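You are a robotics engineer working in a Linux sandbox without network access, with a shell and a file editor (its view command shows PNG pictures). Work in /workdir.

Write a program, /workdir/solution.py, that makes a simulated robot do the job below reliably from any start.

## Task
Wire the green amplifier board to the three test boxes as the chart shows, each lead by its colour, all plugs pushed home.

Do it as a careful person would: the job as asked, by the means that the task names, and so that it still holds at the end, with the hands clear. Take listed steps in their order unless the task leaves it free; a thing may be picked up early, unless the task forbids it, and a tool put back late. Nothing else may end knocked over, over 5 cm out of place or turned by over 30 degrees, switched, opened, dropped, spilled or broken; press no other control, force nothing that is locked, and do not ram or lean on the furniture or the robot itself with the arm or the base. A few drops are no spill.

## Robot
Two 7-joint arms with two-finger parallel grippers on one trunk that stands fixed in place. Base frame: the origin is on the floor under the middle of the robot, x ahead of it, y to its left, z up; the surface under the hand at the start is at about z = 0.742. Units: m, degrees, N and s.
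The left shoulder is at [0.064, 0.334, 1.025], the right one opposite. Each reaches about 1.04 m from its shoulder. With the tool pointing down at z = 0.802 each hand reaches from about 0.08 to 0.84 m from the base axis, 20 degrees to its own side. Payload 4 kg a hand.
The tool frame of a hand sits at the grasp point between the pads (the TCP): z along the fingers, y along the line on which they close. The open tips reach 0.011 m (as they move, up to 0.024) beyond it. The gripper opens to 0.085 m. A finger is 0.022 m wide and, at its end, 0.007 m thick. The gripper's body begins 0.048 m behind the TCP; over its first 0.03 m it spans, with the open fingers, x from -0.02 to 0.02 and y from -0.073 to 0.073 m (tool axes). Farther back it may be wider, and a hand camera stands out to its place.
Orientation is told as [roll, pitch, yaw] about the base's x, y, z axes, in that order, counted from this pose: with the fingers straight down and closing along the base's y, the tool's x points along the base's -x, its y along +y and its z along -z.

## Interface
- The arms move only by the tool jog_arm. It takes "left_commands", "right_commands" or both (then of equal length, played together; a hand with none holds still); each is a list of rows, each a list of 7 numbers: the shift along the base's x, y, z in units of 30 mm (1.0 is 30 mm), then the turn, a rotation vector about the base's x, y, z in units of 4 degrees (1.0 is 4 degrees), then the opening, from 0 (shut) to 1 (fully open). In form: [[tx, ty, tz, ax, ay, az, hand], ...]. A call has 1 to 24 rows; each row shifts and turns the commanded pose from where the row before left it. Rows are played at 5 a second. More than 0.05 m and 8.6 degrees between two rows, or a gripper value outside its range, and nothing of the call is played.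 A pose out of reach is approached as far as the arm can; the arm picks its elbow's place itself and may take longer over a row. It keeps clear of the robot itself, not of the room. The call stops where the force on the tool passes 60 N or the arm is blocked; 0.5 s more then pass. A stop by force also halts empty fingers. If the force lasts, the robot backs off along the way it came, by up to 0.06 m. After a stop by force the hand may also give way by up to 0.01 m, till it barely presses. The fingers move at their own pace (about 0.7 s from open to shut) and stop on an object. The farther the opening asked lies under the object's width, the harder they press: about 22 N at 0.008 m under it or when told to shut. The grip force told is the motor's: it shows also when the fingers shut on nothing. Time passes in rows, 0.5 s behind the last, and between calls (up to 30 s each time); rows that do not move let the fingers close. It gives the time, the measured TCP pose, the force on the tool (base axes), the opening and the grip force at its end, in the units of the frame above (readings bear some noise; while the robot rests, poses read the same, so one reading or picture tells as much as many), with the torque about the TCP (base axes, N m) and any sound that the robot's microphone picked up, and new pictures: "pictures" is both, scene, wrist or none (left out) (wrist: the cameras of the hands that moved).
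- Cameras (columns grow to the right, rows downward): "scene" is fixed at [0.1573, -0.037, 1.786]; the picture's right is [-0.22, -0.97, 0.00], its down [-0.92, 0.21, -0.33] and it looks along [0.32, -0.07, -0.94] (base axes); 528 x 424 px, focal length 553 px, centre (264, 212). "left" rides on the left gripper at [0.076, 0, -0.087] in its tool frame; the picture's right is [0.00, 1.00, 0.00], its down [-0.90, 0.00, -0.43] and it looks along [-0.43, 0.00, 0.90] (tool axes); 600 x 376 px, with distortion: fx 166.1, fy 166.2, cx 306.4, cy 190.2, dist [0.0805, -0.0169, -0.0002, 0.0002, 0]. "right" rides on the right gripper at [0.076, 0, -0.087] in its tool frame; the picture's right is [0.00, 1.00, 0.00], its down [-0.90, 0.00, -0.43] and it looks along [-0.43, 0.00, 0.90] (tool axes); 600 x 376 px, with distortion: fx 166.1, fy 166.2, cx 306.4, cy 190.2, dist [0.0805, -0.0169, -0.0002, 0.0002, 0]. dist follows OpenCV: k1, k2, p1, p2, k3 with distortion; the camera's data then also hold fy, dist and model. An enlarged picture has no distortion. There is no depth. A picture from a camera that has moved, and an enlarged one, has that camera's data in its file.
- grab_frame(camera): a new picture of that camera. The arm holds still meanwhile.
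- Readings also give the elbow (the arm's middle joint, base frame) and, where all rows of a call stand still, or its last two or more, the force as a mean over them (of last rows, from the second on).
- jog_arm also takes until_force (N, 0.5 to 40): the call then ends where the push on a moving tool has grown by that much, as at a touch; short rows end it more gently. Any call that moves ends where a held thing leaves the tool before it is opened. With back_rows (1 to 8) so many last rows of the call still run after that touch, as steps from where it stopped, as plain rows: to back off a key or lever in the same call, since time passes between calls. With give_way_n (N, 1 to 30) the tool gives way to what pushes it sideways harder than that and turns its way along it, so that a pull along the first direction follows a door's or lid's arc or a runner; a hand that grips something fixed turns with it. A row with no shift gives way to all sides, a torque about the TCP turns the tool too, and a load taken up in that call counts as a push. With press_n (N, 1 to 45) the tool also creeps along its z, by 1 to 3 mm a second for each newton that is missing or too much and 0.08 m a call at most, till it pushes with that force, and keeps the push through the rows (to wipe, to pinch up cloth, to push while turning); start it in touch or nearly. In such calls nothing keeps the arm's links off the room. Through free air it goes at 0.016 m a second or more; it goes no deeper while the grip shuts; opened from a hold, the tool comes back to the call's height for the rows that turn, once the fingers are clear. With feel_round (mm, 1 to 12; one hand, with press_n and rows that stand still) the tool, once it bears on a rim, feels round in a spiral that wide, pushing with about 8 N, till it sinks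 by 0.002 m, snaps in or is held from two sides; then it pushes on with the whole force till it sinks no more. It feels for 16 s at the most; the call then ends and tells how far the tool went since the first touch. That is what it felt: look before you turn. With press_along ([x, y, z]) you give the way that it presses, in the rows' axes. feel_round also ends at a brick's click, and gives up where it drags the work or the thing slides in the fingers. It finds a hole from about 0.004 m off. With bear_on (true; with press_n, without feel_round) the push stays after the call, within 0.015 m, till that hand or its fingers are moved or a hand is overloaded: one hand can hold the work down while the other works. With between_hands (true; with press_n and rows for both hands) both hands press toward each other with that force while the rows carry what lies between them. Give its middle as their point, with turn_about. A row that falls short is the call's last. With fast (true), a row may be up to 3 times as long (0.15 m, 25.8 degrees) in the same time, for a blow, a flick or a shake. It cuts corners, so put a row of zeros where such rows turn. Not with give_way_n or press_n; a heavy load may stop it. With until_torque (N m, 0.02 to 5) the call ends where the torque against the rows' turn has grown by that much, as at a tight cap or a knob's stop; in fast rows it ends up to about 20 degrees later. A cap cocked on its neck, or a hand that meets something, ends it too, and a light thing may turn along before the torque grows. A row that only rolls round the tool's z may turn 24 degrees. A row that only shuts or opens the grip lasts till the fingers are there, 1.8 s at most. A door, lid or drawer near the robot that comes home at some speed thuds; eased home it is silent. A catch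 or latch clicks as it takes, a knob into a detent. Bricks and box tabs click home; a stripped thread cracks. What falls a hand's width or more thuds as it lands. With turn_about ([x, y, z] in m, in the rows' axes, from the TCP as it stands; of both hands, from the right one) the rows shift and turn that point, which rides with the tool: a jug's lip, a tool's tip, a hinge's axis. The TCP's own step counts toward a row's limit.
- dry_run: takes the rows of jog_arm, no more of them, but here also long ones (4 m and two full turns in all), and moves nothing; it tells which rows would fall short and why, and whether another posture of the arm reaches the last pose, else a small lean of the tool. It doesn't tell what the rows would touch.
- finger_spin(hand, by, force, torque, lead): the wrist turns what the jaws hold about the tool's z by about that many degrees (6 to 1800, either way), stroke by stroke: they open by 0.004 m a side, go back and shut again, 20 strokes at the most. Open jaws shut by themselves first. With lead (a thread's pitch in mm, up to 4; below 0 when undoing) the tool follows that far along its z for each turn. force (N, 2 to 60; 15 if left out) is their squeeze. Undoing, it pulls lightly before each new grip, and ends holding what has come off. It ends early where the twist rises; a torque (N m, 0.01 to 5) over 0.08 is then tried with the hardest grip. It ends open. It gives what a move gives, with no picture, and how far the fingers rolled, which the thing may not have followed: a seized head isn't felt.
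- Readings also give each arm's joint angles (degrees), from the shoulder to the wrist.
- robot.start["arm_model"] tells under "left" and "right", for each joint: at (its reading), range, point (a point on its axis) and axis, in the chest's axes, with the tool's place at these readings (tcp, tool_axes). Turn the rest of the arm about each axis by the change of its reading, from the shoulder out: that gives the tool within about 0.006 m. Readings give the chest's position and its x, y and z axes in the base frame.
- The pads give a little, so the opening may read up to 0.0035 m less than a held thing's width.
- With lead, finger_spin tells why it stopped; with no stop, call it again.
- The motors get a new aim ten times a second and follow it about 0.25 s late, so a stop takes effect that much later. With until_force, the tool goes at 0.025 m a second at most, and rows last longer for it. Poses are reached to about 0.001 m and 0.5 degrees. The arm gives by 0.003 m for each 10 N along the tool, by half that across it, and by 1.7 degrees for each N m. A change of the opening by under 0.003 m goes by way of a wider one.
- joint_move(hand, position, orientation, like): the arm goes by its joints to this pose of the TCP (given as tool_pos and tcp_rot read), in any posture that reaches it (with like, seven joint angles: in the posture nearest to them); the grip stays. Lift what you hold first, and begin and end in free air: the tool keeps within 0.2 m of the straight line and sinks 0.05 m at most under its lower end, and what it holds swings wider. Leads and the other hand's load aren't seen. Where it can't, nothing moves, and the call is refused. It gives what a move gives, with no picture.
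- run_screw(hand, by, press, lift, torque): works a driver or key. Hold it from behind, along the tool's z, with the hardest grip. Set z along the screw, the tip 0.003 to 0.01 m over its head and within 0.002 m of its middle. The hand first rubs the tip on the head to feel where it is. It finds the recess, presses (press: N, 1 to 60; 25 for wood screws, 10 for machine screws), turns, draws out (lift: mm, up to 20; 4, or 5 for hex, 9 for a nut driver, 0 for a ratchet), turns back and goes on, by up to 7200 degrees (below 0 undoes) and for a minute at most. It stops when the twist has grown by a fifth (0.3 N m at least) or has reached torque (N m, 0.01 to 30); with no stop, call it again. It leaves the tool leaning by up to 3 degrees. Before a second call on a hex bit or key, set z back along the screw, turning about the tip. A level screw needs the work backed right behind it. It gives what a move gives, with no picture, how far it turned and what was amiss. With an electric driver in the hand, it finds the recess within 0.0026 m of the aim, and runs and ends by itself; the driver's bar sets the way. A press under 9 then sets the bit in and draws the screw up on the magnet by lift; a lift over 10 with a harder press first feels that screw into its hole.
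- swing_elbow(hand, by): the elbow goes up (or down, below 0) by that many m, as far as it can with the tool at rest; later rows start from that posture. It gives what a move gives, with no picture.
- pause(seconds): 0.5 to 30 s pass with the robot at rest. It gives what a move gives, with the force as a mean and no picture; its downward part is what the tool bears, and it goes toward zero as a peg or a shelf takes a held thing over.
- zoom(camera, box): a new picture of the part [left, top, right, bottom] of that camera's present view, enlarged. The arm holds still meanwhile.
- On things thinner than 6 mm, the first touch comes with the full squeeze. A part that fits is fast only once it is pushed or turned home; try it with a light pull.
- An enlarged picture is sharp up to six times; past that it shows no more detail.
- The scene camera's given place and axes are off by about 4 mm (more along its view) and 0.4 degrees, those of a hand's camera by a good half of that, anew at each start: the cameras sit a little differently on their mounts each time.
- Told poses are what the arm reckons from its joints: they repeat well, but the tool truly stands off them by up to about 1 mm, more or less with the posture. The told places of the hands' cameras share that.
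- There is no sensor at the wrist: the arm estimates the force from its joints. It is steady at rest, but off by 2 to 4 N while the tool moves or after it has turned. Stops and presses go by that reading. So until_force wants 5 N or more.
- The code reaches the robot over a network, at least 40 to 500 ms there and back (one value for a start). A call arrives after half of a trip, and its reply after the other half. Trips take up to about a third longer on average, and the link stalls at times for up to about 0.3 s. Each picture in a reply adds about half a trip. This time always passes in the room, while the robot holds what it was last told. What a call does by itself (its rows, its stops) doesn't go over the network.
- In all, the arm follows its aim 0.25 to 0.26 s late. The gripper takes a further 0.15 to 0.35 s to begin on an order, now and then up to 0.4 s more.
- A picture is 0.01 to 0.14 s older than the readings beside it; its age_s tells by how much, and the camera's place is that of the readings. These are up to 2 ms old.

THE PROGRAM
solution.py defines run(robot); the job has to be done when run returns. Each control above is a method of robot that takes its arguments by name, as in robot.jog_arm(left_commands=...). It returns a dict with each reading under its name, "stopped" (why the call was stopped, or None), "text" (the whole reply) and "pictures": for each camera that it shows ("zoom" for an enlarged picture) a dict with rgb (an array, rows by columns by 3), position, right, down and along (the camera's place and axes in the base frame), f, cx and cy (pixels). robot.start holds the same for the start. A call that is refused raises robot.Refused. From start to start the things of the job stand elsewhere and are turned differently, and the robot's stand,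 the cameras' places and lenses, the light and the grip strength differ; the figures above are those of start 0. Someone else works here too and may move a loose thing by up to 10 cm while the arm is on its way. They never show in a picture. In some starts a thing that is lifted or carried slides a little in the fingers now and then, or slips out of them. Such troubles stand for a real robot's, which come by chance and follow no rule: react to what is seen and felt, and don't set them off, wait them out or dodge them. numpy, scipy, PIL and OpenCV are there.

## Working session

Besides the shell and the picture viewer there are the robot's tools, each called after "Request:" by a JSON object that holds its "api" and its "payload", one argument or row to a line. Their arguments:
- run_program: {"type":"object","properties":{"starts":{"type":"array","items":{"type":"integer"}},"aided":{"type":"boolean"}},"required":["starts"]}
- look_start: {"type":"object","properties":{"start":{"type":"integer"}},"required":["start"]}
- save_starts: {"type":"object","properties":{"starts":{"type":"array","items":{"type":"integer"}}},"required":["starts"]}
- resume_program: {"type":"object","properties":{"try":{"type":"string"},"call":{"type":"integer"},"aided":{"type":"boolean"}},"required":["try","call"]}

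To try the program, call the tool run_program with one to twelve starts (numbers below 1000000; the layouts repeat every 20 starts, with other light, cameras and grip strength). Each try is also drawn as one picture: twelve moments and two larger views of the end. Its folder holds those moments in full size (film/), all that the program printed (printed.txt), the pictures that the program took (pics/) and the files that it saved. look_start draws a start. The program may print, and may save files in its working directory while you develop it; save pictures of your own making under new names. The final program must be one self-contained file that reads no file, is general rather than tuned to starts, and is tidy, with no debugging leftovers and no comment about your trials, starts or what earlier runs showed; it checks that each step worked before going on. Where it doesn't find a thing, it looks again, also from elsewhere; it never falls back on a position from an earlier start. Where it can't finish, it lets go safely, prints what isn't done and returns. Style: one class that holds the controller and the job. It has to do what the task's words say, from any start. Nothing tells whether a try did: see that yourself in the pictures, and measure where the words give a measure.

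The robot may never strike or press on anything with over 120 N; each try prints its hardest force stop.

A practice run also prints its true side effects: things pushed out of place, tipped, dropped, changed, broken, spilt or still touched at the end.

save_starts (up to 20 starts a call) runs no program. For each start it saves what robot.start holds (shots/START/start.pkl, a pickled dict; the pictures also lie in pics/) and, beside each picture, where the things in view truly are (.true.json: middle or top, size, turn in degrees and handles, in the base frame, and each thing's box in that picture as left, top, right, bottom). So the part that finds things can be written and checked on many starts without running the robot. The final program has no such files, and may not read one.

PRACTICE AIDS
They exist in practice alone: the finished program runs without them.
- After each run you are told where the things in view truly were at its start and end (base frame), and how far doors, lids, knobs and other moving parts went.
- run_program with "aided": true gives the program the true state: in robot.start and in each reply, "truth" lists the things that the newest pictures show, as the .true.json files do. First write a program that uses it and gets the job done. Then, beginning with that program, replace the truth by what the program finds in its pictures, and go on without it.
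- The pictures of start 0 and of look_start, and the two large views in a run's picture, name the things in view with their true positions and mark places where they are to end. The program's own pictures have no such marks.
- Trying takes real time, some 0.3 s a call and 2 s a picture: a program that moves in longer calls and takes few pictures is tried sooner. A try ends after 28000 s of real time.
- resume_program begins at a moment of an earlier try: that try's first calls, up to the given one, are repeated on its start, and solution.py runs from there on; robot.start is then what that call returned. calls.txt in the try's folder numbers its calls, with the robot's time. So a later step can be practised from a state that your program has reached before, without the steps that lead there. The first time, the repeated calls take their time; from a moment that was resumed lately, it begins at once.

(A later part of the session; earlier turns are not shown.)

Request:
{"api": "run_program", "payload": {
  "starts": [120,121,122,123,124,135,136,139,128,133,137,138]
}}

```text
start 120: the program ran to its end; ended at 2355 s after 844 calls; force stops 0; side effects: none; picture: runs/042_start120/film.png
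truly, at the start (base frame, m): red test lead middle [0.489, -0.364, 0.744]; red plug middle [0.397, -0.332, 0.747], turned 81.0 degrees; red plug middle [0.392, -0.368, 0.747], turned 81.0 degrees; black test lead middle [0.597, 0.175, 0.744]; black plug middle [0.502, 0.193, 0.747], turned 89.0 degrees; black plug middle [0.502, 0.157, 0.747], turned 89.0 degrees; yellow test lead middle [0.386, -0.329, 0.746]; yellow plug middle [0.29, -0.341, 0.747], turned 113.0 degrees; yellow plug middle [0.304, -0.375, 0.747], turned 113.0 degrees; green test lead middle [0.377, -0.055, 0.773]; green plug middle [0.298, -0.06, 0.747], turned 95.0 degrees; green plug middle [0.301, -0.096, 0.747], turned 95.0 degrees; blue test lead middle [0.42, 0.083, 0.744]; blue plug middle [0.327, 0.06, 0.747], turned 115.0 degrees; blue plug middle [0.342, 0.027, 0.747], turned 115.0 degrees; white test lead middle [0.514, -0.439, 0.744]
truly, at the end (base frame, m): red test lead middle [0.518, -0.092, 0.824]; red plug middle [0.52, -0.059, 0.809], turned 122.0 degrees; red plug middle [0.453, -0.108, 0.789], turned 158.0 degrees; black test lead middle [0.475, -0.144, 0.822]; black plug middle [0.52, -0.097, 0.809], turned 53.0 degrees; black plug middle [0.46, -0.222, 0.789], turned 118.0 degrees; yellow test lead middle [0.52, -0.099, 0.833]; yellow plug middle [0.451, -0.07, 0.789], turned 163.0 degrees; yellow plug middle [0.507, -0.168, 0.809], turned -164.0 degrees; green test lead middle [0.479, -0.229, 0.889]; green plug middle [0.47, -0.206, 0.805], turned -179.0 degrees; green plug middle [0.51, -0.206, 0.812], turned 64.0 degrees; blue test lead middle [0.483, -0.221, 0.809]; blue plug middle [0.542, -0.192, 0.804], turned 136.0 degrees; blue plug middle [0.524, -0.253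, 0.809], turned 59.0 degrees; white test lead middle [0.521, -0.241, 0.828]
Not done: a plug that was heard to come out again

start 121: the program ran to its end; ended at 1715 s after 586 calls; force stops 0; side effects: none; picture: runs/042_start121/film.png
truly, at the start (base frame, m): red test lead middle [0.557, -0.318, 0.744]; red plug middle [0.461, -0.301, 0.747], turned 91.0 degrees; red plug middle [0.462, -0.337, 0.747], turned 91.0 degrees; black test lead middle [0.625, 0.192, 0.744]; black plug middle [0.544, 0.245, 0.747], turned 67.0 degrees; black plug middle [0.531, 0.212, 0.747], turned 67.0 degrees; yellow test lead middle [0.576, -0.403, 0.744]; yellow plug middle [0.482, -0.383, 0.747], turned 90.0 degrees; yellow plug middle [0.481, -0.419, 0.747], turned 89.0 degrees; green test lead middle [0.772, 0.1, 0.744]; green plug middle [0.677, 0.087, 0.747], turned 108.0 degrees; green plug middle [0.688, 0.053, 0.747], turned 108.0 degrees; blue test lead middle [0.538, 0.152, 0.744]; blue plug middle [0.442, 0.151, 0.747], turned 101.0 degrees; blue plug middle [0.449, 0.115, 0.747], turned 101.0 degrees; white test lead middle [0.653, -0.446, 0.744]
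truly, at the end (base frame, m): red test lead middle [0.669, -0.028, 0.826]; red plug middle [0.67, -0.009, 0.809], turned 110.0 degrees; red plug middle [0.6, -0.063, 0.789], turned 169.0 degrees; black test lead middle [0.614, -0.103, 0.827]; black plug middle [0.67, -0.047, 0.809], turned 50.0 degrees; black plug middle [0.6, -0.177, 0.789], turned 106.0 degrees; yellow test lead middle [0.667, -0.051, 0.828]; yellow plug middle [0.67, -0.101, 0.809], turned 114.0 degrees; yellow plug middle [0.6, -0.025, 0.789], turned 169.0 degrees; green test lead middle [0.655, -0.077, 0.843]; green plug middle [0.6, -0.101, 0.789], turned 91.0 degrees; green plug middle [0.67, -0.139, 0.809], turned 75.0 degrees; blue test lead middle [0.634, -0.127, 0.858]; blue plug middle [0.6, -0.139, 0.789], turned 113.0 degrees; blue plug middle [0.67, -0.193, 0.809], turned 58.0 degrees; white test lead middle [0.654, -0.182, 0.852]
All six leads are plugged in.

start 122: the program ran to its end; ended at 1600 s after 557 calls; force stops 0; side effects: none; picture: runs/042_start122/film.png
truly, at the start (base frame, m): red test lead middle [0.539, -0.259, 0.744]; red plug middle [0.444, -0.238, 0.747], turned 88.0 degrees; red plug middle [0.443, -0.274, 0.747], turned 88.0 degrees; black test lead middle [0.525, 0.321, 0.744]; black plug middle [0.435, 0.288, 0.747], turned 121.0 degrees; black plug middle [0.453, 0.257, 0.747], turned 121.0 degrees; yellow test lead middle [0.391, -0.265, 0.744]; yellow plug middle [0.307, -0.232, 0.747], turned 112.0 degrees; yellow plug middle [0.32, -0.265, 0.747], turned 112.0 degrees; green test lead middle [0.579, 0.144, 0.744]; green plug middle [0.482, 0.144, 0.747], turned 100.0 degrees; green plug middle [0.489, 0.109, 0.747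], turned 100.0 degrees; blue test lead middle [0.448, 0.149, 0.744]; blue plug middle [0.367, 0.153, 0.747], turned 74.0 degrees; blue plug middle [0.356, 0.119, 0.747], turned 74.0 degrees; white test lead middle [0.56, -0.442, 0.744]
truly, at the end (base frame, m): red test lead middle [0.487, 0.058, 0.825]; red plug middle [0.45, -0.013, 0.789], turned 177.0 degrees; red plug middle [0.52, 0.041, 0.809], turned 138.0 degrees; black test lead middle [0.463, -0.051, 0.828]; black plug middle [0.52, 0.003, 0.809], turned 79.0 degrees; black plug middle [0.45, -0.127, 0.789], turned 95.0 degrees; yellow test lead middle [0.525, -0.009, 0.823]; yellow plug middle [0.45, 0.025, 0.789], turned 145.0 degrees; yellow plug middle [0.52, -0.051, 0.809], turned 176.0 degrees; green test lead middle [0.461, -0.073, 0.828]; green plug middle [0.45, -0.051, 0.789], turned 129.0 degrees; green plug middle [0.52, -0.089, 0.809], turned 75.0 degrees; blue test lead middle [0.517, -0.093, 0.845]; blue plug middle [0.45, -0.089, 0.789], turned 29.0 degrees; blue plug middle [0.52, -0.143, 0.809], turned 100.0 degrees; white test lead middle [0.486, -0.15, 0.814]
All six leads are plugged in.

start 123: the program ran to its end; ended at 1846 s after 569 calls; force stops 0; side effects: none; picture: runs/042_start123/film.png
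truly, at the start (base frame, m): red test lead middle [0.507, -0.294, 0.744]; red plug middle [0.448, -0.235, 0.747], turned 105.0 degrees; red plug middle [0.457, -0.269, 0.747], turned 105.0 degrees; black test lead middle [0.694, 0.212, 0.744]; black plug middle [0.6, 0.188, 0.747], turned 115.0 degrees; black plug middle [0.615, 0.155, 0.747], turned 115.0 degrees; yellow test lead middle [0.542, -0.408, 0.744]; yellow plug middle [0.445, -0.417, 0.747], turned 106.0 degrees; yellow plug middle [0.455, -0.451, 0.747], turned 106.0 degrees; green test lead middle [0.593, 0.04, 0.748]; green plug middle [0.498, 0.027, 0.747], turned 110.0 degrees; green plug middle [0.511, -0.007, 0.747], turned 110.0 degrees; blue test lead middle [0.702, 0.04, 0.744]; blue plug middle [0.625, 0.098, 0.747], turned 63.0 degrees; blue plug middle [0.609, 0.066, 0.747], turned 63.0 degrees; white test lead middle [0.632, -0.402, 0.746]
truly, at the end (base frame, m): red test lead middle [0.638, -0.046, 0.849]; red plug middle [0.6, -0.113, 0.789], turned 137.0 degrees; red plug middle [0.67, -0.059, 0.809], turned 103.0 degrees; black test lead middle [0.612, -0.144, 0.831]; black plug middle [0.67, -0.097, 0.809], turned 49.0 degrees; black plug middle [0.6, -0.227, 0.789], turned 122.0 degrees; yellow test lead middle [0.67, -0.086, 0.841]; yellow plug middle [0.6, -0.075, 0.789], turned 175.0 degrees; yellow plug middle [0.67, -0.151, 0.809], turned 157.0 degrees; green test lead middle [0.61, -0.177, 0.818]; green plug middle [0.6, -0.151, 0.789], turned 154.0 degrees; green plug middle [0.67, -0.189, 0.809], turned 42.0 degrees; blue test lead middle [0.671, -0.201, 0.829]; blue plug middle [0.67, -0.243, 0.809], turned 75.0 degrees; blue plug middle [0.6, -0.189, 0.789], turned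 117.0 degrees; white test lead middle [0.667, -0.241, 0.859]
All six leads are plugged in.

start 124: the program ran to its end; ended at 1534 s after 547 calls; force stops 0; side effects: none; picture: runs/042_start124/film.png
truly, at the start (base frame, m): red test lead middle [0.48, -0.288, 0.748]; red plug middle [0.407, -0.223, 0.747], turned 58.0 degrees; red plug middle [0.39, -0.254, 0.747], turned 60.0 degrees; black test lead middle [0.49, 0.192, 0.744]; black plug middle [0.403, 0.234, 0.747], turned 75.0 degrees; black plug middle [0.394, 0.2, 0.747], turned 75.0 degrees; yellow test lead middle [0.527, -0.348, 0.745]; yellow plug middle [0.431, -0.347, 0.748], turned 101.0 degrees; yellow plug middle [0.436, -0.382, 0.747], turned 101.0 degrees; green test lead middle [0.552, 0.051, 0.744]; green plug middle [0.459, 0.074, 0.747], turned 87.0 degrees; green plug middle [0.457, 0.038, 0.747], turned 87.0 degrees; blue test lead middle [0.671, 0.121, 0.744]; blue plug middle [0.576, 0.136, 0.747], turned 91.0 degrees; blue plug middle [0.577, 0.1, 0.747], turned 91.0 degrees; white test lead middle [0.513, -0.454, 0.744]
truly, at the end (base frame, m): red test lead middle [0.586, 0.006, 0.824]; red plug middle [0.55, -0.063, 0.789], turned 165.0 degrees; red plug middle [0.62, -0.009, 0.809], turned 165.0 degrees; black test lead middle [0.565, -0.099, 0.828]; black plug middle [0.62, -0.047, 0.809], turned 56.0 degrees; black plug middle [0.55, -0.177, 0.789], turned 102.0 degrees; yellow test lead middle [0.618, -0.045, 0.827]; yellow plug middle [0.55, -0.025, 0.789], turned 85.0 degrees; yellow plug middle [0.62, -0.101, 0.809], turned -45.0 degrees; green test lead middle [0.604, -0.078, 0.842]; green plug middle [0.55, -0.101, 0.789], turned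 88.0 degrees; green plug middle [0.62, -0.139, 0.809], turned 78.0 degrees; blue test lead middle [0.587, -0.126, 0.858]; blue plug middle [0.55, -0.139, 0.789], turned 107.0 degrees; blue plug middle [0.62, -0.193, 0.809], turned 64.0 degrees; white test lead middle [0.604, -0.183, 0.852]
All six leads are plugged in.

start 135: the program ran to its end; ended at 1514 s after 564 calls; force stops 0; side effects: none; picture: runs/042_start135/film.png
truly, at the start (base frame, m): red test lead middle [0.627, -0.233, 0.744]; red plug middle [0.531, -0.229, 0.747], turned 99.0 degrees; red plug middle [0.536, -0.265, 0.747], turned 98.0 degrees; black test lead middle [0.614, 0.351, 0.744]; black plug middle [0.529, 0.307, 0.747], turned 128.0 degrees; black plug middle [0.551, 0.278, 0.747], turned 128.0 degrees; yellow test lead middle [0.514, -0.309, 0.744]; yellow plug middle [0.418, -0.314, 0.747], turned 104.0 degrees; yellow plug middle [0.426, -0.349, 0.747], turned 104.0 degrees; green test lead middle [0.493, 0.127, 0.744]; green plug middle [0.397, 0.138, 0.747], turned 94.0 degrees; green plug middle [0.4, 0.103, 0.747], turned 94.0 degrees; blue test lead middle [0.669, 0.141, 0.744]; blue plug middle [0.589, 0.195, 0.747], turned 67.0 degrees; blue plug middle [0.575, 0.162, 0.747], turned 67.0 degrees; white test lead middle [0.516, -0.406, 0.744]
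truly, at the end (base frame, m): red test lead middle [0.617, 0.01, 0.82]; red plug middle [0.622, 0.046, 0.809], turned 112.0 degrees; red plug middle [0.55, -0.013, 0.789], turned 154.0 degrees; black test lead middle [0.562, -0.042, 0.84]; black plug middle [0.62, 0.008, 0.809], turned 55.0 degrees; black plug middle [0.55, -0.127, 0.789], turned 123.0 degrees; yellow test lead middle [0.611, -0.018, 0.823]; yellow plug middle [0.62, -0.051, 0.809], turned 137.0 degrees; yellow plug middle [0.55, 0.025, 0.789], turned 171.0 degrees; green test lead middle [0.62, -0.059, 0.828]; green plug middle [0.62, -0.089, 0.809], turned 83.0 degrees; green plug middle [0.55, -0.051, 0.789], turned 112.0 degrees; blue test lead middle [0.602, -0.117, 0.806]; blue plug middle [0.616, -0.151, 0.809], turned 95.0 degrees; blue plug middle [0.55, -0.089, 0.789], turned 108.0 degrees; white test lead middle [0.584, -0.149, 0.817]
All six leads are plugged in.

start 136: the program ran to its end; ended at 1549 s after 553 calls; force stops 0; side effects: none; picture: runs/042_start136/film.png
truly, at the start (base frame, m): red test lead middle [0.479, -0.232, 0.744]; red plug middle [0.383, -0.248, 0.747], turned 110.0 degrees; red plug middle [0.396, -0.282, 0.747], turned 110.0 degrees; black test lead middle [0.573, 0.292, 0.744]; black plug middle [0.477, 0.294, 0.747], turned 100.0 degrees; black plug middle [0.483, 0.258, 0.747], turned 100.0 degrees; yellow test lead middle [0.582, -0.263, 0.744]; yellow plug middle [0.489, -0.234, 0.747], turned 84.0 degrees; yellow plug middle [0.485, -0.27, 0.747], turned 84.0 degrees; green test lead middle [0.5, 0.085, 0.744]; green plug middle [0.424, 0.144, 0.747], turned 63.0 degrees; green plug middle [0.408, 0.112, 0.747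], turned 63.0 degrees; blue test lead middle [0.647, 0.221, 0.744]; blue plug middle [0.555, 0.195, 0.747], turned 116.0 degrees; blue plug middle [0.571, 0.163, 0.747], turned 116.0 degrees; white test lead middle [0.551, -0.368, 0.744]
truly, at the end (base frame, m): red test lead middle [0.582, 0.06, 0.828]; red plug middle [0.543, -0.01, 0.789], turned -174.0 degrees; red plug middle [0.62, 0.041, 0.809], turned 142.0 degrees; black test lead middle [0.561, -0.047, 0.83]; black plug middle [0.62, 0.003, 0.809], turned 68.0 degrees; black plug middle [0.547, -0.124, 0.789], turned 88.0 degrees; yellow test lead middle [0.618, 0.01, 0.831]; yellow plug middle [0.541, 0.028, 0.789], turned 162.0 degrees; yellow plug middle [0.62, -0.051, 0.809], turned -170.0 degrees; green test lead middle [0.618, -0.057, 0.827]; green plug middle [0.62, -0.089, 0.809], turned 102.0 degrees; green plug middle [0.545, -0.048, 0.789], turned 113.0 degrees; blue test lead middle [0.596, -0.082, 0.859]; blue plug middle [0.546, -0.086, 0.789], turned 92.0 degrees; blue plug middle [0.618, -0.154, 0.809], turned 70.0 degrees; white test lead middle [0.618, -0.15, 0.86]
All six leads are plugged in.

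start 139: the program ran to its end; ended at 1650 s after 561 calls; force stops 0; side effects: none; picture: runs/042_start139/film.png
truly, at the start (base frame, m): red test lead middle [0.546, -0.28, 0.744]; red plug middle [0.452, -0.256, 0.747], turned 86.0 degrees; red plug middle [0.45, -0.292, 0.747], turned 86.0 degrees; black test lead middle [0.665, 0.262, 0.744]; black plug middle [0.573, 0.29, 0.747], turned 83.0 degrees; black plug middle [0.569, 0.254, 0.747], turned 83.0 degrees; yellow test lead middle [0.566, -0.371, 0.744]; yellow plug middle [0.475, -0.338, 0.747], turned 81.0 degrees; yellow plug middle [0.469, -0.373, 0.747], turned 81.0 degrees; green test lead middle [0.544, 0.1, 0.744]; green plug middle [0.447, 0.094, 0.747], turned 104.0 degrees; green plug middle [0.456, 0.06, 0.747], turned 104.0 degrees; blue test lead middle [0.57, 0.165, 0.744]; blue plug middle [0.496, 0.227, 0.747], turned 61.0 degrees; blue plug middle [0.478, 0.196, 0.747], turned 61.0 degrees; white test lead middle [0.739, -0.299, 0.744]
truly, at the end (base frame, m): red test lead middle [0.632, 0.061, 0.831]; red plug middle [0.594, -0.01, 0.789], turned 178.0 degrees; red plug middle [0.67, 0.041, 0.809], turned 131.0 degrees; black test lead middle [0.612, -0.046, 0.828]; black plug middle [0.67, 0.003, 0.809], turned 53.0 degrees; black plug middle [0.594, -0.125, 0.789], turned 103.0 degrees; yellow test lead middle [0.666, 0.012, 0.827]; yellow plug middle [0.594, 0.028, 0.789], turned -174.0 degrees; yellow plug middle [0.67, -0.051, 0.809], turned 138.0 degrees; green test lead middle [0.657, -0.041, 0.84]; green plug middle [0.594, -0.048, 0.789], turned 73.0 degrees; green plug middle [0.67, -0.089, 0.809], turned 77.0 degrees; blue test lead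 middle [0.668, -0.1, 0.828]; blue plug middle [0.67, -0.143, 0.809], turned 79.0 degrees; blue plug middle [0.594, -0.086, 0.789], turned 110.0 degrees; white test lead middle [0.66, -0.151, 0.874]
All six leads are plugged in.

start 128: the program ran to its end; ended at 1666 s after 573 calls; force stops 0; side effects: none; picture: runs/042_start128/film.png
truly, at the start (base frame, m): red test lead middle [0.38, -0.303, 0.773]; red plug middle [0.301, -0.279, 0.747], turned 81.0 degrees; red plug middle [0.295, -0.314, 0.747], turned 81.0 degrees; black test lead middle [0.38, 0.114, 0.744]; black plug middle [0.286, 0.132, 0.747], turned 89.0 degrees; black plug middle [0.285, 0.096, 0.747], turned 89.0 degrees; yellow test lead middle [0.476, -0.358, 0.744]; yellow plug middle [0.382, -0.334, 0.747], turned 87.0 degrees; yellow plug middle [0.38, -0.37, 0.747], turned 87.0 degrees; green test lead middle [0.581, 0.011, 0.744]; green plug middle [0.485, 0.025, 0.747], turned 92.0 degrees; green plug middle [0.487, -0.011, 0.747], turned 92.0 degrees; blue test lead middle [0.388, 0.016, 0.744]; blue plug middle [0.293, -0.002, 0.747], turned 111.0 degrees; blue plug middle [0.306, -0.035, 0.747], turned 111.0 degrees; white test lead middle [0.499, -0.504, 0.744]
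truly, at the end (base frame, m): red test lead middle [0.517, -0.084, 0.825]; red plug middle [0.52, -0.059, 0.809], turned 91.0 degrees; red plug middle [0.45, -0.113, 0.789], turned 92.0 degrees; black test lead middle [0.494, -0.169, 0.877]; black plug middle [0.45, -0.227, 0.789], turned 113.0 degrees; black plug middle [0.52, -0.097, 0.809], turned 52.0 degrees; yellow test lead middle [0.522, -0.093, 0.834]; yellow plug middle [0.45, -0.075, 0.789], turned 162.0 degrees; yellow plug middle [0.52, -0.151, 0.809], turned -174.0 degrees; green test lead middle [0.458, -0.161, 0.846]; green plug middle [0.45, -0.151, 0.789], turned 136.0 degrees; green plug middle [0.52, -0.189, 0.809], turned 67.0 degrees; blue test lead middle [0.484, -0.193, 0.866]; blue plug middle [0.45, -0.189, 0.789], turned 103.0 degrees; blue plug middle [0.52, -0.243, 0.809], turned 67.0 degrees; white test lead middle [0.507, -0.236, 0.853]
Not done: the black lead

start 133: the program ran to its end; ended at 1715 s after 598 calls; force stops 0; side effects: none; picture: runs/042_start133/film.png
truly, at the start (base frame, m): red test lead middle [0.497, -0.221, 0.744]; red plug middle [0.402, -0.197, 0.747], turned 93.0 degrees; red plug middle [0.404, -0.233, 0.747], turned 93.0 degrees; black test lead middle [0.707, 0.22, 0.744]; black plug middle [0.619, 0.26, 0.747], turned 76.0 degrees; black plug middle [0.611, 0.225, 0.747], turned 76.0 degrees; yellow test lead middle [0.516, -0.373, 0.75]; yellow plug middle [0.428, -0.337, 0.747], turned 79.0 degrees; yellow plug middle [0.421, -0.372, 0.747], turned 79.0 degrees; green test lead middle [0.487, 0.088, 0.744]; green plug middle [0.392, 0.102, 0.747], turned 92.0 degrees; green plug middle [0.393, 0.066, 0.747],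 turned 92.0 degrees; blue test lead middle [0.563, 0.151, 0.744]; blue plug middle [0.494, 0.218, 0.747], turned 56.0 degrees; blue plug middle [0.474, 0.188, 0.747], turned 56.0 degrees; white test lead middle [0.621, -0.356, 0.744]
truly, at the end (base frame, m): red test lead middle [0.585, 0.051, 0.824]; red plug middle [0.549, -0.021, 0.789], turned 178.0 degrees; red plug middle [0.618, 0.038, 0.809], turned 158.0 degrees; black test lead middle [0.562, -0.057, 0.832]; black plug middle [0.619, 0.0, 0.809], turned 56.0 degrees; black plug middle [0.545, -0.135, 0.789], turned 96.0 degrees; yellow test lead middle [0.579, -0.044, 0.827]; yellow plug middle [0.551, 0.017, 0.789], turned -172.0 degrees; yellow plug middle [0.62, -0.051, 0.809], turned 139.0 degrees; green test lead middle [0.61, -0.086, 0.822]; green plug middle [0.62, -0.089, 0.809], turned 85.0 degrees; green plug middle [0.548, -0.059, 0.789], turned 114.0 degrees; blue test lead middle [0.582, -0.081, 0.858]; blue plug middle [0.546, -0.097, 0.789], turned 108.0 degrees; blue plug middle [0.62, -0.143, 0.809], turned 71.0 degrees; white test lead middle [0.607, -0.138, 0.854]
All six leads are plugged in.

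start 137: the program ran to its end; ended at 1667 s after 650 calls; force stops 0; side effects: none; picture: runs/042_start137/film.png
truly, at the start (base frame, m): red test lead middle [0.575, -0.265, 0.744]; red plug middle [0.483, -0.246, 0.747], turned 84.0 degrees; red plug middle [0.48, -0.282, 0.747], turned 84.0 degrees; black test lead middle [0.588, 0.203, 0.749]; black plug middle [0.525, 0.276, 0.747], turned -142.0 degrees; black plug middle [0.511, 0.25, 0.748], turned -115.0 degrees; yellow test lead middle [0.695, -0.277, 0.744]; yellow plug middle [0.601, -0.3, 0.747], turned 115.0 degrees; yellow plug middle [0.616, -0.333, 0.747], turned 115.0 degrees; green test lead middle [0.758, 0.149, 0.744]; green plug middle [0.664, 0.132, 0.747], turned 111.0 degrees; green plug middle [0.676, 0.098, 0.747], turned 111.0 degrees; blue test lead middle [0.636, 0.211, 0.746]; blue plug middle [0.55, 0.199, 0.748], turned 114.0 degrees; blue plug middle [0.54, 0.18, 0.747], turned 105.0 degrees; white test lead middle [0.603, -0.385, 0.744]
truly, at the end (base frame, m): red test lead middle [0.674, -0.026, 0.826]; red plug middle [0.615, -0.035, 0.79], turned 164.0 degrees; red plug middle [0.676, 0.055, 0.81], turned 99.0 degrees; black test lead middle [0.622, -0.056, 0.852]; black plug middle [0.676, 0.017, 0.809], turned -45.0 degrees; black plug middle [0.6, -0.148, 0.789], turned 110.0 degrees; yellow test lead middle [0.671, -0.022, 0.811]; yellow plug middle [0.671, -0.059, 0.809], turned 139.0 degrees; yellow plug middle [0.62, 0.002, 0.789], turned 159.0 degrees; green test lead middle [0.655, -0.045, 0.84]; green plug middle [0.61, -0.073, 0.789], turned 101.0 degrees; green plug middle [0.671, -0.097, 0.809], turned 73.0 degrees; blue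 test lead middle [0.652, -0.085, 0.853]; blue plug middle [0.605, -0.111, 0.789], turned 57.0 degrees; blue plug middle [0.67, -0.145, 0.809], turned 76.0 degrees; white test lead middle [0.641, -0.143, 0.844]
All six leads are plugged in.

start 138: the program ran to its end; ended at 1643 s after 603 calls; force stops 0; side effects: none; picture: runs/042_start138/film.png
truly, at the start (base frame, m): red test lead middle [0.58, -0.281, 0.744]; red plug middle [0.505, -0.222, 0.747], turned 63.0 degrees; red plug middle [0.489, -0.254, 0.747], turned 63.0 degrees; black test lead middle [0.616, 0.224, 0.744]; black plug middle [0.52, 0.214, 0.747], turned 106.0 degrees; black plug middle [0.53, 0.18, 0.747], turned 106.0 degrees; yellow test lead middle [0.74, -0.275, 0.744]; yellow plug middle [0.646, -0.298, 0.747], turned 115.0 degrees; yellow plug middle [0.662, -0.331, 0.747], turned 115.0 degrees; green test lead middle [0.594, 0.038, 0.744]; green plug middle [0.509, 0.084, 0.747], turned 72.0 degrees; green plug middle [0.498, 0.049, 0.747], turned 72.0 degrees; blue test lead middle [0.789, 0.16, 0.744]; blue plug middle [0.707, 0.21, 0.747], turned 69.0 degrees; blue plug middle [0.694, 0.177, 0.747], turned 69.0 degrees; white test lead middle [0.678, -0.372, 0.744]
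truly, at the end (base frame, m): red test lead middle [0.691, 0.059, 0.826]; red plug middle [0.647, -0.01, 0.789], turned 175.0 degrees; red plug middle [0.728, 0.044, 0.809], turned 131.0 degrees; black test lead middle [0.672, -0.037, 0.845]; black plug middle [0.645, -0.124, 0.789], turned 93.0 degrees; black plug middle [0.728, 0.006, 0.809], turned 44.0 degrees; yellow test lead middle [0.717, 0.005, 0.821]; yellow plug middle [0.72, -0.051, 0.809], turned 141.0 degrees; yellow plug middle [0.648, 0.028, 0.789], turned 177.0 degrees; green test lead middle [0.726, -0.065, 0.824]; green plug middle [0.72, -0.089, 0.809], turned 93.0 degrees; green plug middle [0.646, -0.048, 0.789], turned 81.0 degrees; blue test lead middle [0.704, -0.113, 0.807]; blue plug middle [0.72, -0.143, 0.809], turned 58.0 degrees; blue plug middle [0.645, -0.086, 0.789], turned 113.0 degrees; white test lead middle [0.694, -0.134, 0.825]
All six leads are plugged in.
```

```bash
cd /workdir; cmp solution.py old/solution042.py && echo same; for s in 120 128; do echo $s; ls runs/042_start$s | head -8 | tr '\n' ' '; ls runs/042_start$s/pics | grep -c png; done; head -3 runs/042_start120/calls.txt; ls runs/042_start128/pics | grep png | sort -n | tail -8
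python3 - <<'E'
import glob,cv2,numpy as np
rows=[]
for s in [121,122,123,124,135,136,139,128,133,137,138,120]:
    fs=sorted(glob.glob(f'/workdir/runs/042_start{s}/pics/*zoom*.png'),key=lambda f:int(f.split('/')[-1].split('_')[0]))
    im=cv2.imread(fs[-1]); im=cv2.resize(im,(640,401)); cv2.putText(im,str(s),(5,25),0,0.9,(0,255,255),2); rows.append(im)
cv2.imwrite('/workdir/v/final_board.png',np.vstack([np.hstack(rows[i:i+3]) for i in range(0,12,3)]))
E
```

```text
same
120
calls.txt film film.png pics printed.txt solution.py 185
128
calls.txt film film.png pics printed.txt solution.py 124
1 2.0 s joint_move
2 6.8 s joint_move
3 8.3 s jog_arm
592_zoom.png
600_zoom.png
605_zoom.png
610_zoom.png
614_zoom.png
620_zoom.png
627_zoom.png
629_zoom.png
```

View /workdir/v/final_board.png

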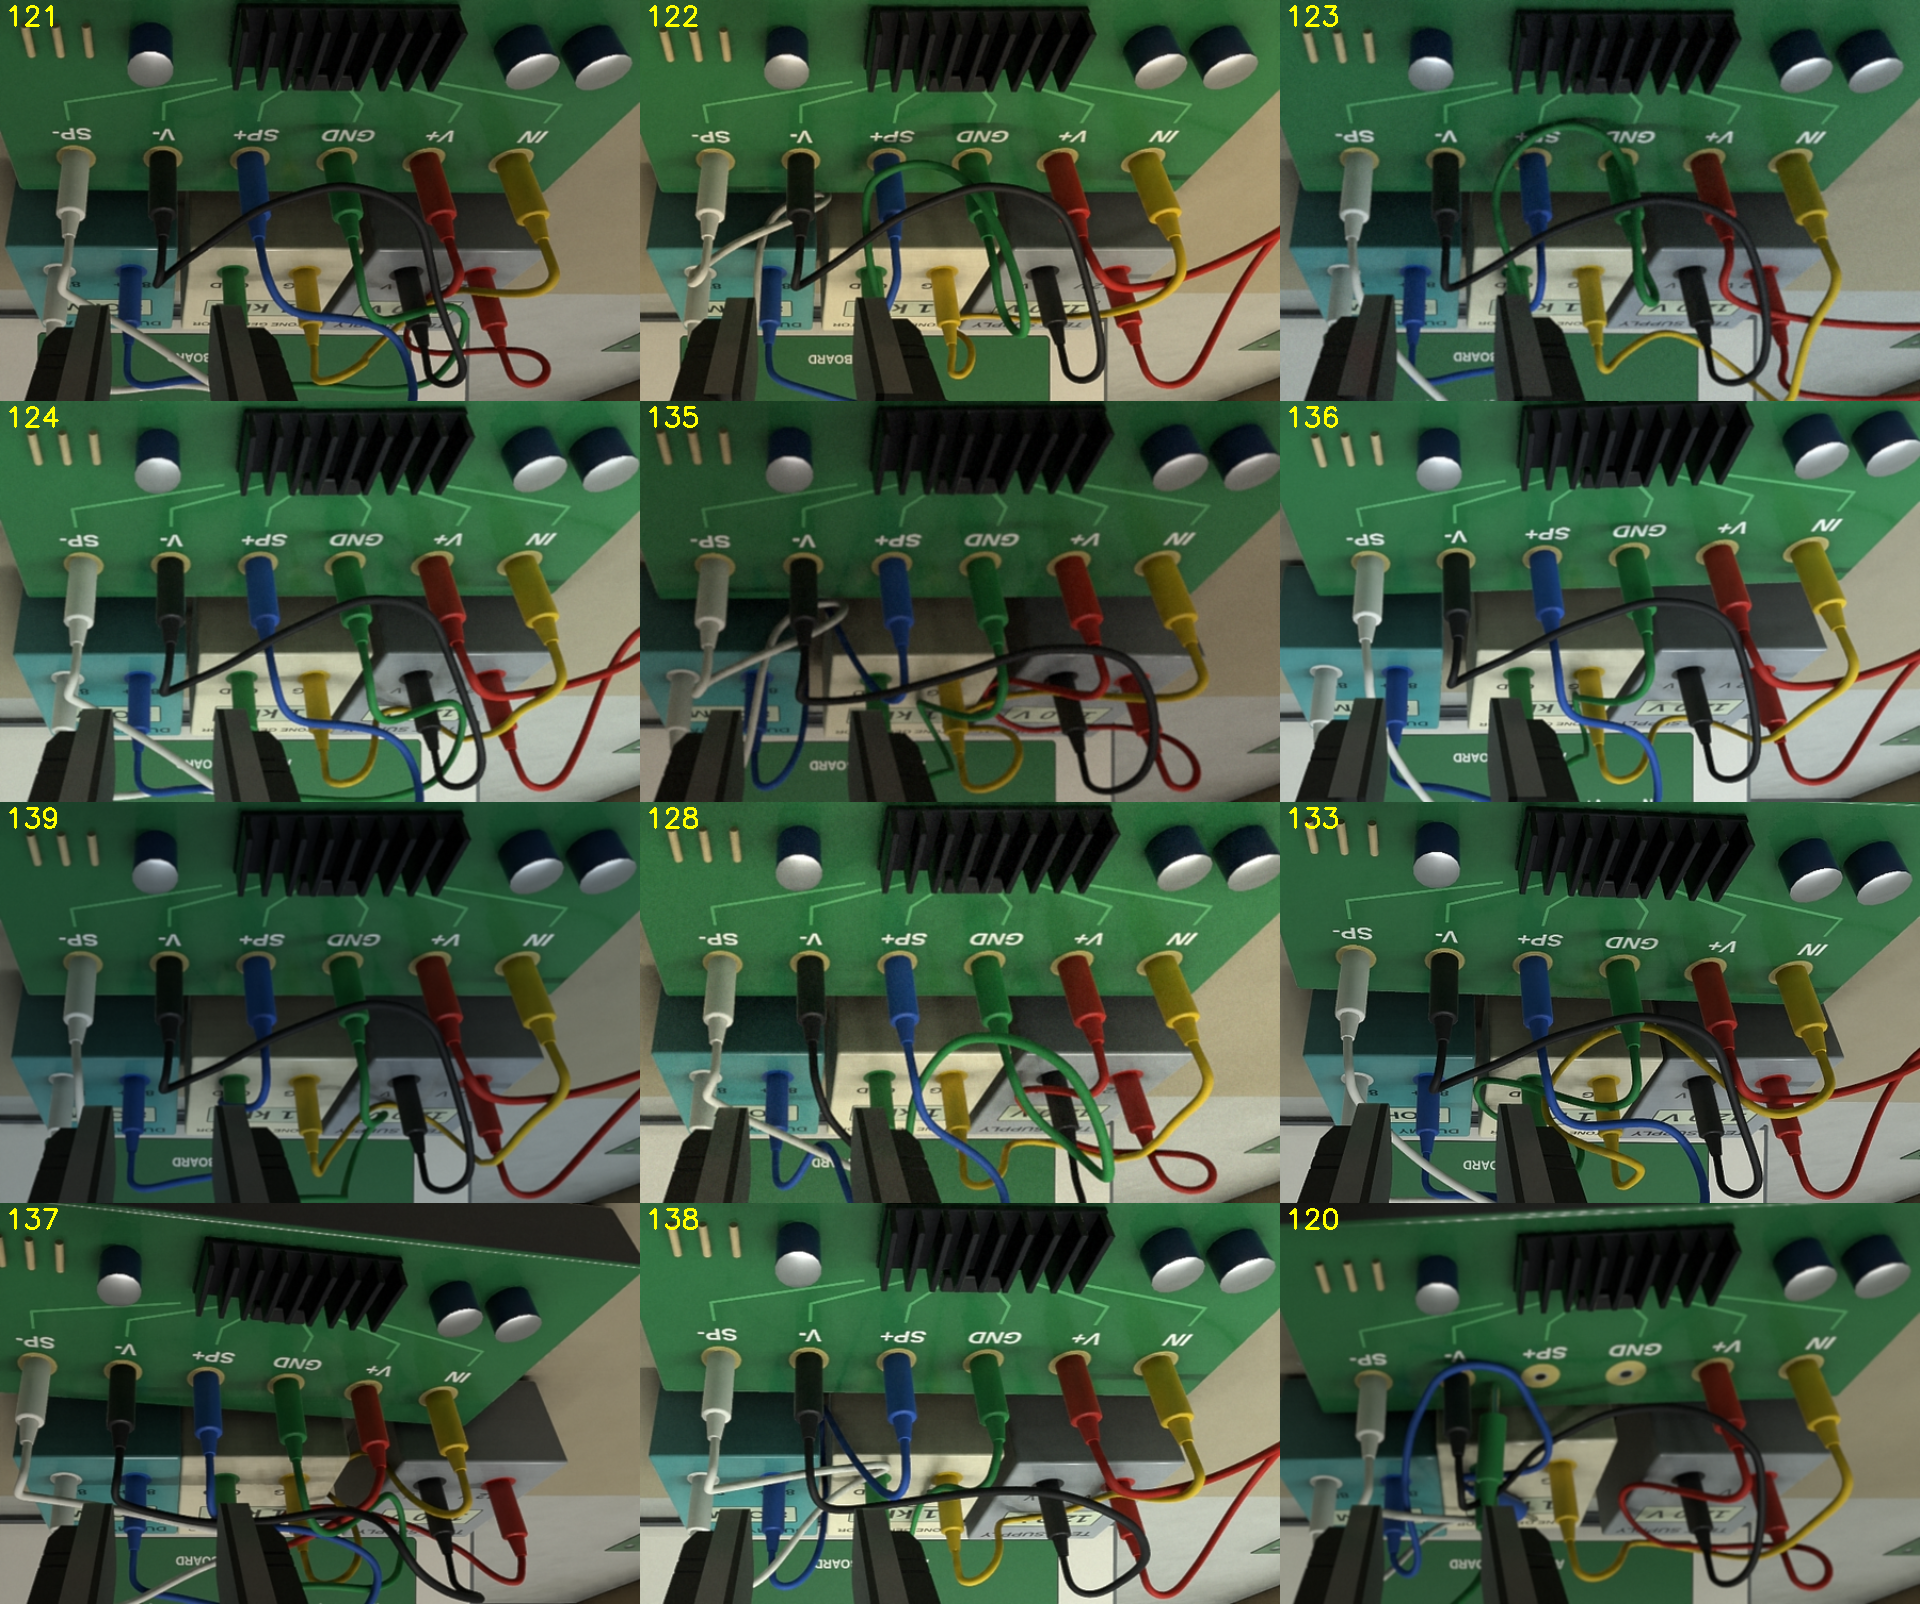

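View /workdir/runs/042_start120/film.png

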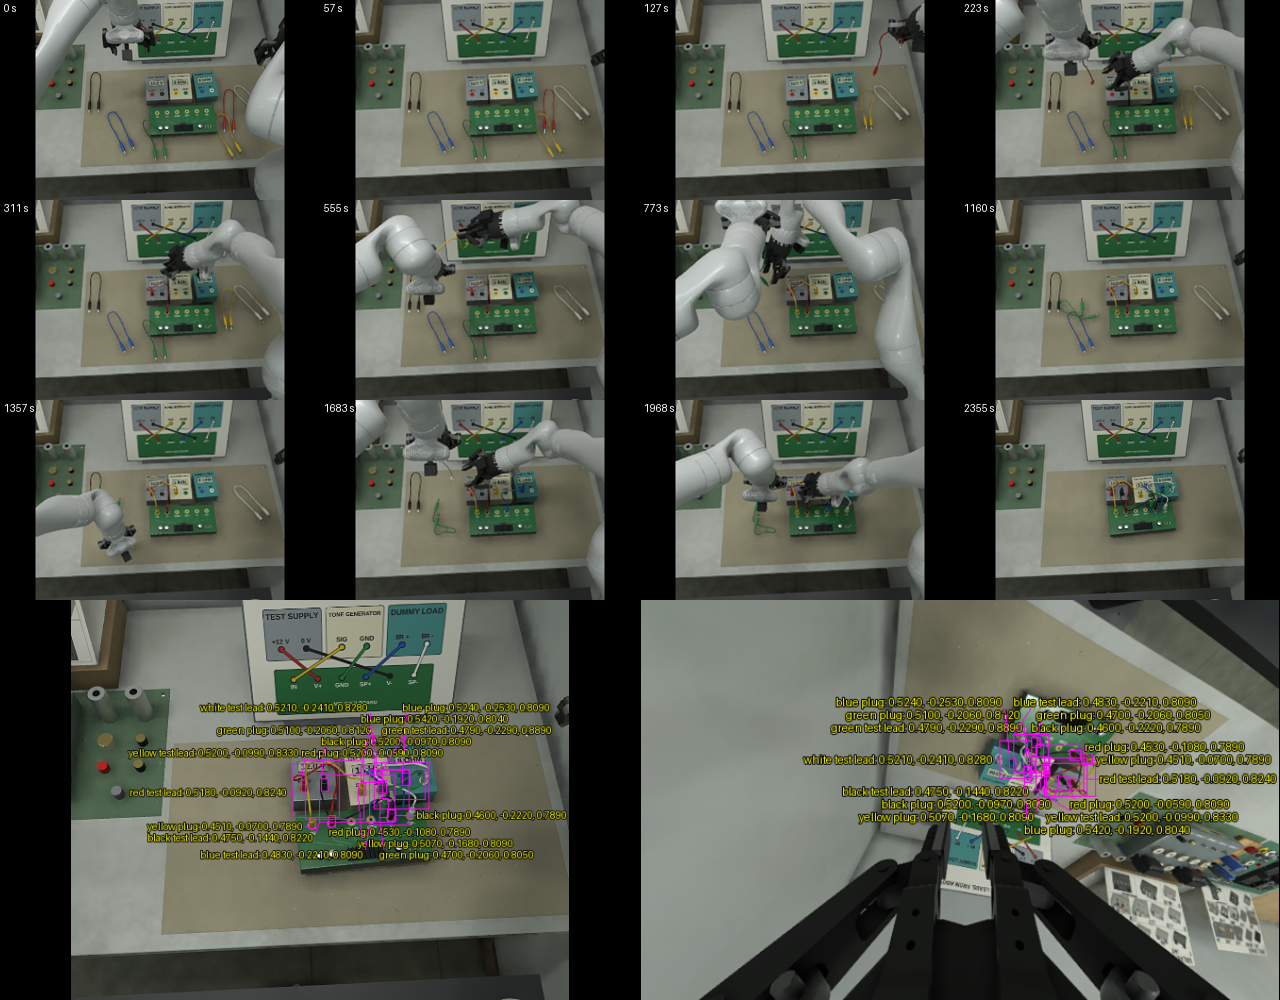

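```bash
cd /workdir && python3 - <<'E'
import glob,cv2,numpy as np
d='/workdir/runs/042_start120'
z=[l.split() for l in open(d+'/calls.txt')]; z=[l for l in z if l[3]=='zoom']
fs=sorted(glob.glob(d+'/pics/*zoom*.png'),key=lambda f:int(f.split('/')[-1].split('_')[0]))
print(len(z),len(fs))
def sheet(sel,name,cols=8,w=240,h=150):
    ims=[]
    for f,q in sel:
        im=cv2.resize(cv2.imread(f),(w,h),interpolation=cv2.INTER_AREA); cv2.putText(im,q[0]+' '+q[1][:-2],(3,14),0,0.5,(0,255,255),1); ims.append(im)
    while len(ims)%cols: ims.append(ims[0]*0)
    cv2.imwrite(name,np.vstack([np.hstack(ims[i:i+cols]) for i in range(0,len(ims),cols)]))
sel=[(f,q) for f,q in zip(fs,z) if 600<float(q[1])<1400]; print(len(sel)); sheet(sel,'/workdir/v/a.png')
sel=[(f,q) for f,q in zip(fs,z) if float(q[1])>2100]; print(len(sel)); sheet(sel,'/workdir/v/b.png',6,320,200)
E
awk '$2>600 && $2<1400' runs/042_start120/calls.txt | cut -d' ' -f1,2,4- | awk '{printf "%s:%d:%s ", $1,$2,substr($3,1,2)}' | cut -c1-3000; ls runs/042_start137/film
```

```text
182 182
58
22
207:601:jo 208:603:jo 209:603:zo 210:608:sw 211:611:jo 212:614:jo 213:619:jo 214:621:jo 215:623:jo 216:623:zo 217:624:jo 218:625:sw 219:627:jo 220:628:sw 221:630:jo 222:631:jo 223:631:zo 224:640:jo 225:641:jo 226:643:jo 227:645:jo 228:646:jo 229:647:zo 230:650:jo 231:653:jo 232:657:jo 233:661:jo 234:662:jo 235:664:jo 236:664:zo 237:665:jo 238:667:jo 239:667:zo 240:676:jo 241:677:jo 242:679:jo 243:682:jo 244:683:jo 245:683:zo 246:687:jo 247:689:jo 248:692:jo 249:695:jo 250:724:jo 251:725:zo 252:733:jo 253:734:jo 254:735:zo 255:737:jo 256:739:jo 257:740:jo 258:742:jo 259:745:jo 260:747:jo 261:753:jo 262:755:jo 263:758:jo 264:758:zo 265:761:jo 266:762:zo 267:768:jo 268:770:jo 269:771:jo 270:773:jo 271:774:jo 272:778:jo 273:779:jo 274:781:jo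 275:784:jo 276:785:zo 277:788:jo 278:788:zo 279:796:jo 280:797:jo 281:800:jo 282:800:zo 283:806:jo 284:807:sw 285:811:jo 286:812:sw 287:816:jo 288:821:sw 289:825:jo 290:827:sw 291:832:jo 292:833:sw 293:839:jo 294:840:jo 295:842:jo 296:843:jo 297:846:jo 298:847:jo 299:853:jo 300:854:jo 301:854:zo 302:857:jo 303:858:zo 304:864:jo 305:866:jo 306:868:jo 307:868:zo 308:872:sw 309:873:sw 310:876:jo 311:877:sw 312:879:sw 313:882:jo 314:883:sw 315:888:jo 316:889:sw 317:893:jo 318:894:sw 319:898:jo 320:900:jo 321:902:jo 322:903:jo 323:906:jo 324:907:jo 325:908:jo 326:908:zo 327:912:jo 328:912:zo 329:918:jo 330:918:zo 331:932:jo 332:932:zo 333:938:jo 334:939:zo 335:945:jo 336:945:zo 337:952:jo 338:952:zo 339:963:jo 340:965:jo 341:967:jo 342:969:jo 343:971:jo 344:972:jo 345:974:jo 346:976:jo 347:986:jo 348:1000:jo 349:1003:jo 350:1003:zo 351:1003:zo 352:1003:zo 353:1004:zo 354:1007:jo 355:1008:jo 356:1009:zo 357:1009:zo 358:1041:jo 359:1044:jo 360:1044:zo 361:1052:jo 362:1053:jo 363:1053:zo 364:1056:jo 365:1058:jo 366:1059:jo 367:1060:jo 368:1062:jo 369:1065:jo 370:1067:jo 371:1069:jo 372:1071:jo 373:1075:jo 374:1075:zo 375:1079:jo 376:1079:zo 377:1088:jo 378:1090:jo 379:1091:jo 380:1095:jo 381:1095:zo 382:1100:jo 383:1100:zo 384:1109:jo 385:1111:jo 386:1113:jo 387:1115:jo 388:1117:jo 389:1119:jo 390:1120:jo 391:1127:jo 392:1138:jo 393:1153:jo 394:1156:jo 395:1156:zo 396:1156:zo 397:1156:zo 398:1157:zo 399:1160:jo 400:1162:jo 401:1162:zo 402:1163:zo 403:1194:jo 404:1198:jo 405:1198:zo 406:1207:jo 407:1208:jo 408:1209:zo 409:1211:jo 410:1213:jo 411:1214:jo 412:1216:jo 413:1217:jo 414:1220:jo 415:1222:jo 416:1225:jo 417:1226:jo 418:1230:jo 419:1230:zo 420:1233:jo 421:1233:zo 422:1240:jo 423:1242:jo 424:1243:jo 425:1244:zo 426:1247:sw 427:1251:jo 428:1255:jo 429:1256:sw 430:1260:jo 431:1262:sw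 432:1266:jo 433:1267:jo 434:1268:jo 435:1272:jo 436:1274:jo 437:1277:jo 438:1280:jo 439:1282:jo 440:1284:jo 441:1286:jo 442:1288:jo 443:1289:jo 444:1297:jo 445:1307:jo 446:1322:jo 447:1323:jo 448:1324:jo 449:1327:jo 450:1327:zo 451:1327:zo 452:1328:zo 453:1328:zo 454:1331:jo 455:1333:jo 456:1333:zo 457:1334:zo 458:1343:jo 459:1346:jo 460:1346:zo 461:1355:jo 462:1356:jo 463:1357:zo 464:1359:jo 465:1361:jo 466:1362:jo 467:1364:jo 468:1367:
00_0s.png
01_53s.png
02_118s.png
03_189s.png
04_265s.png
05_377s.png
06_532s.png
07_764s.png
08_1001s.png
09_1239s.png
10_1453s.png
11_1667s.png
```

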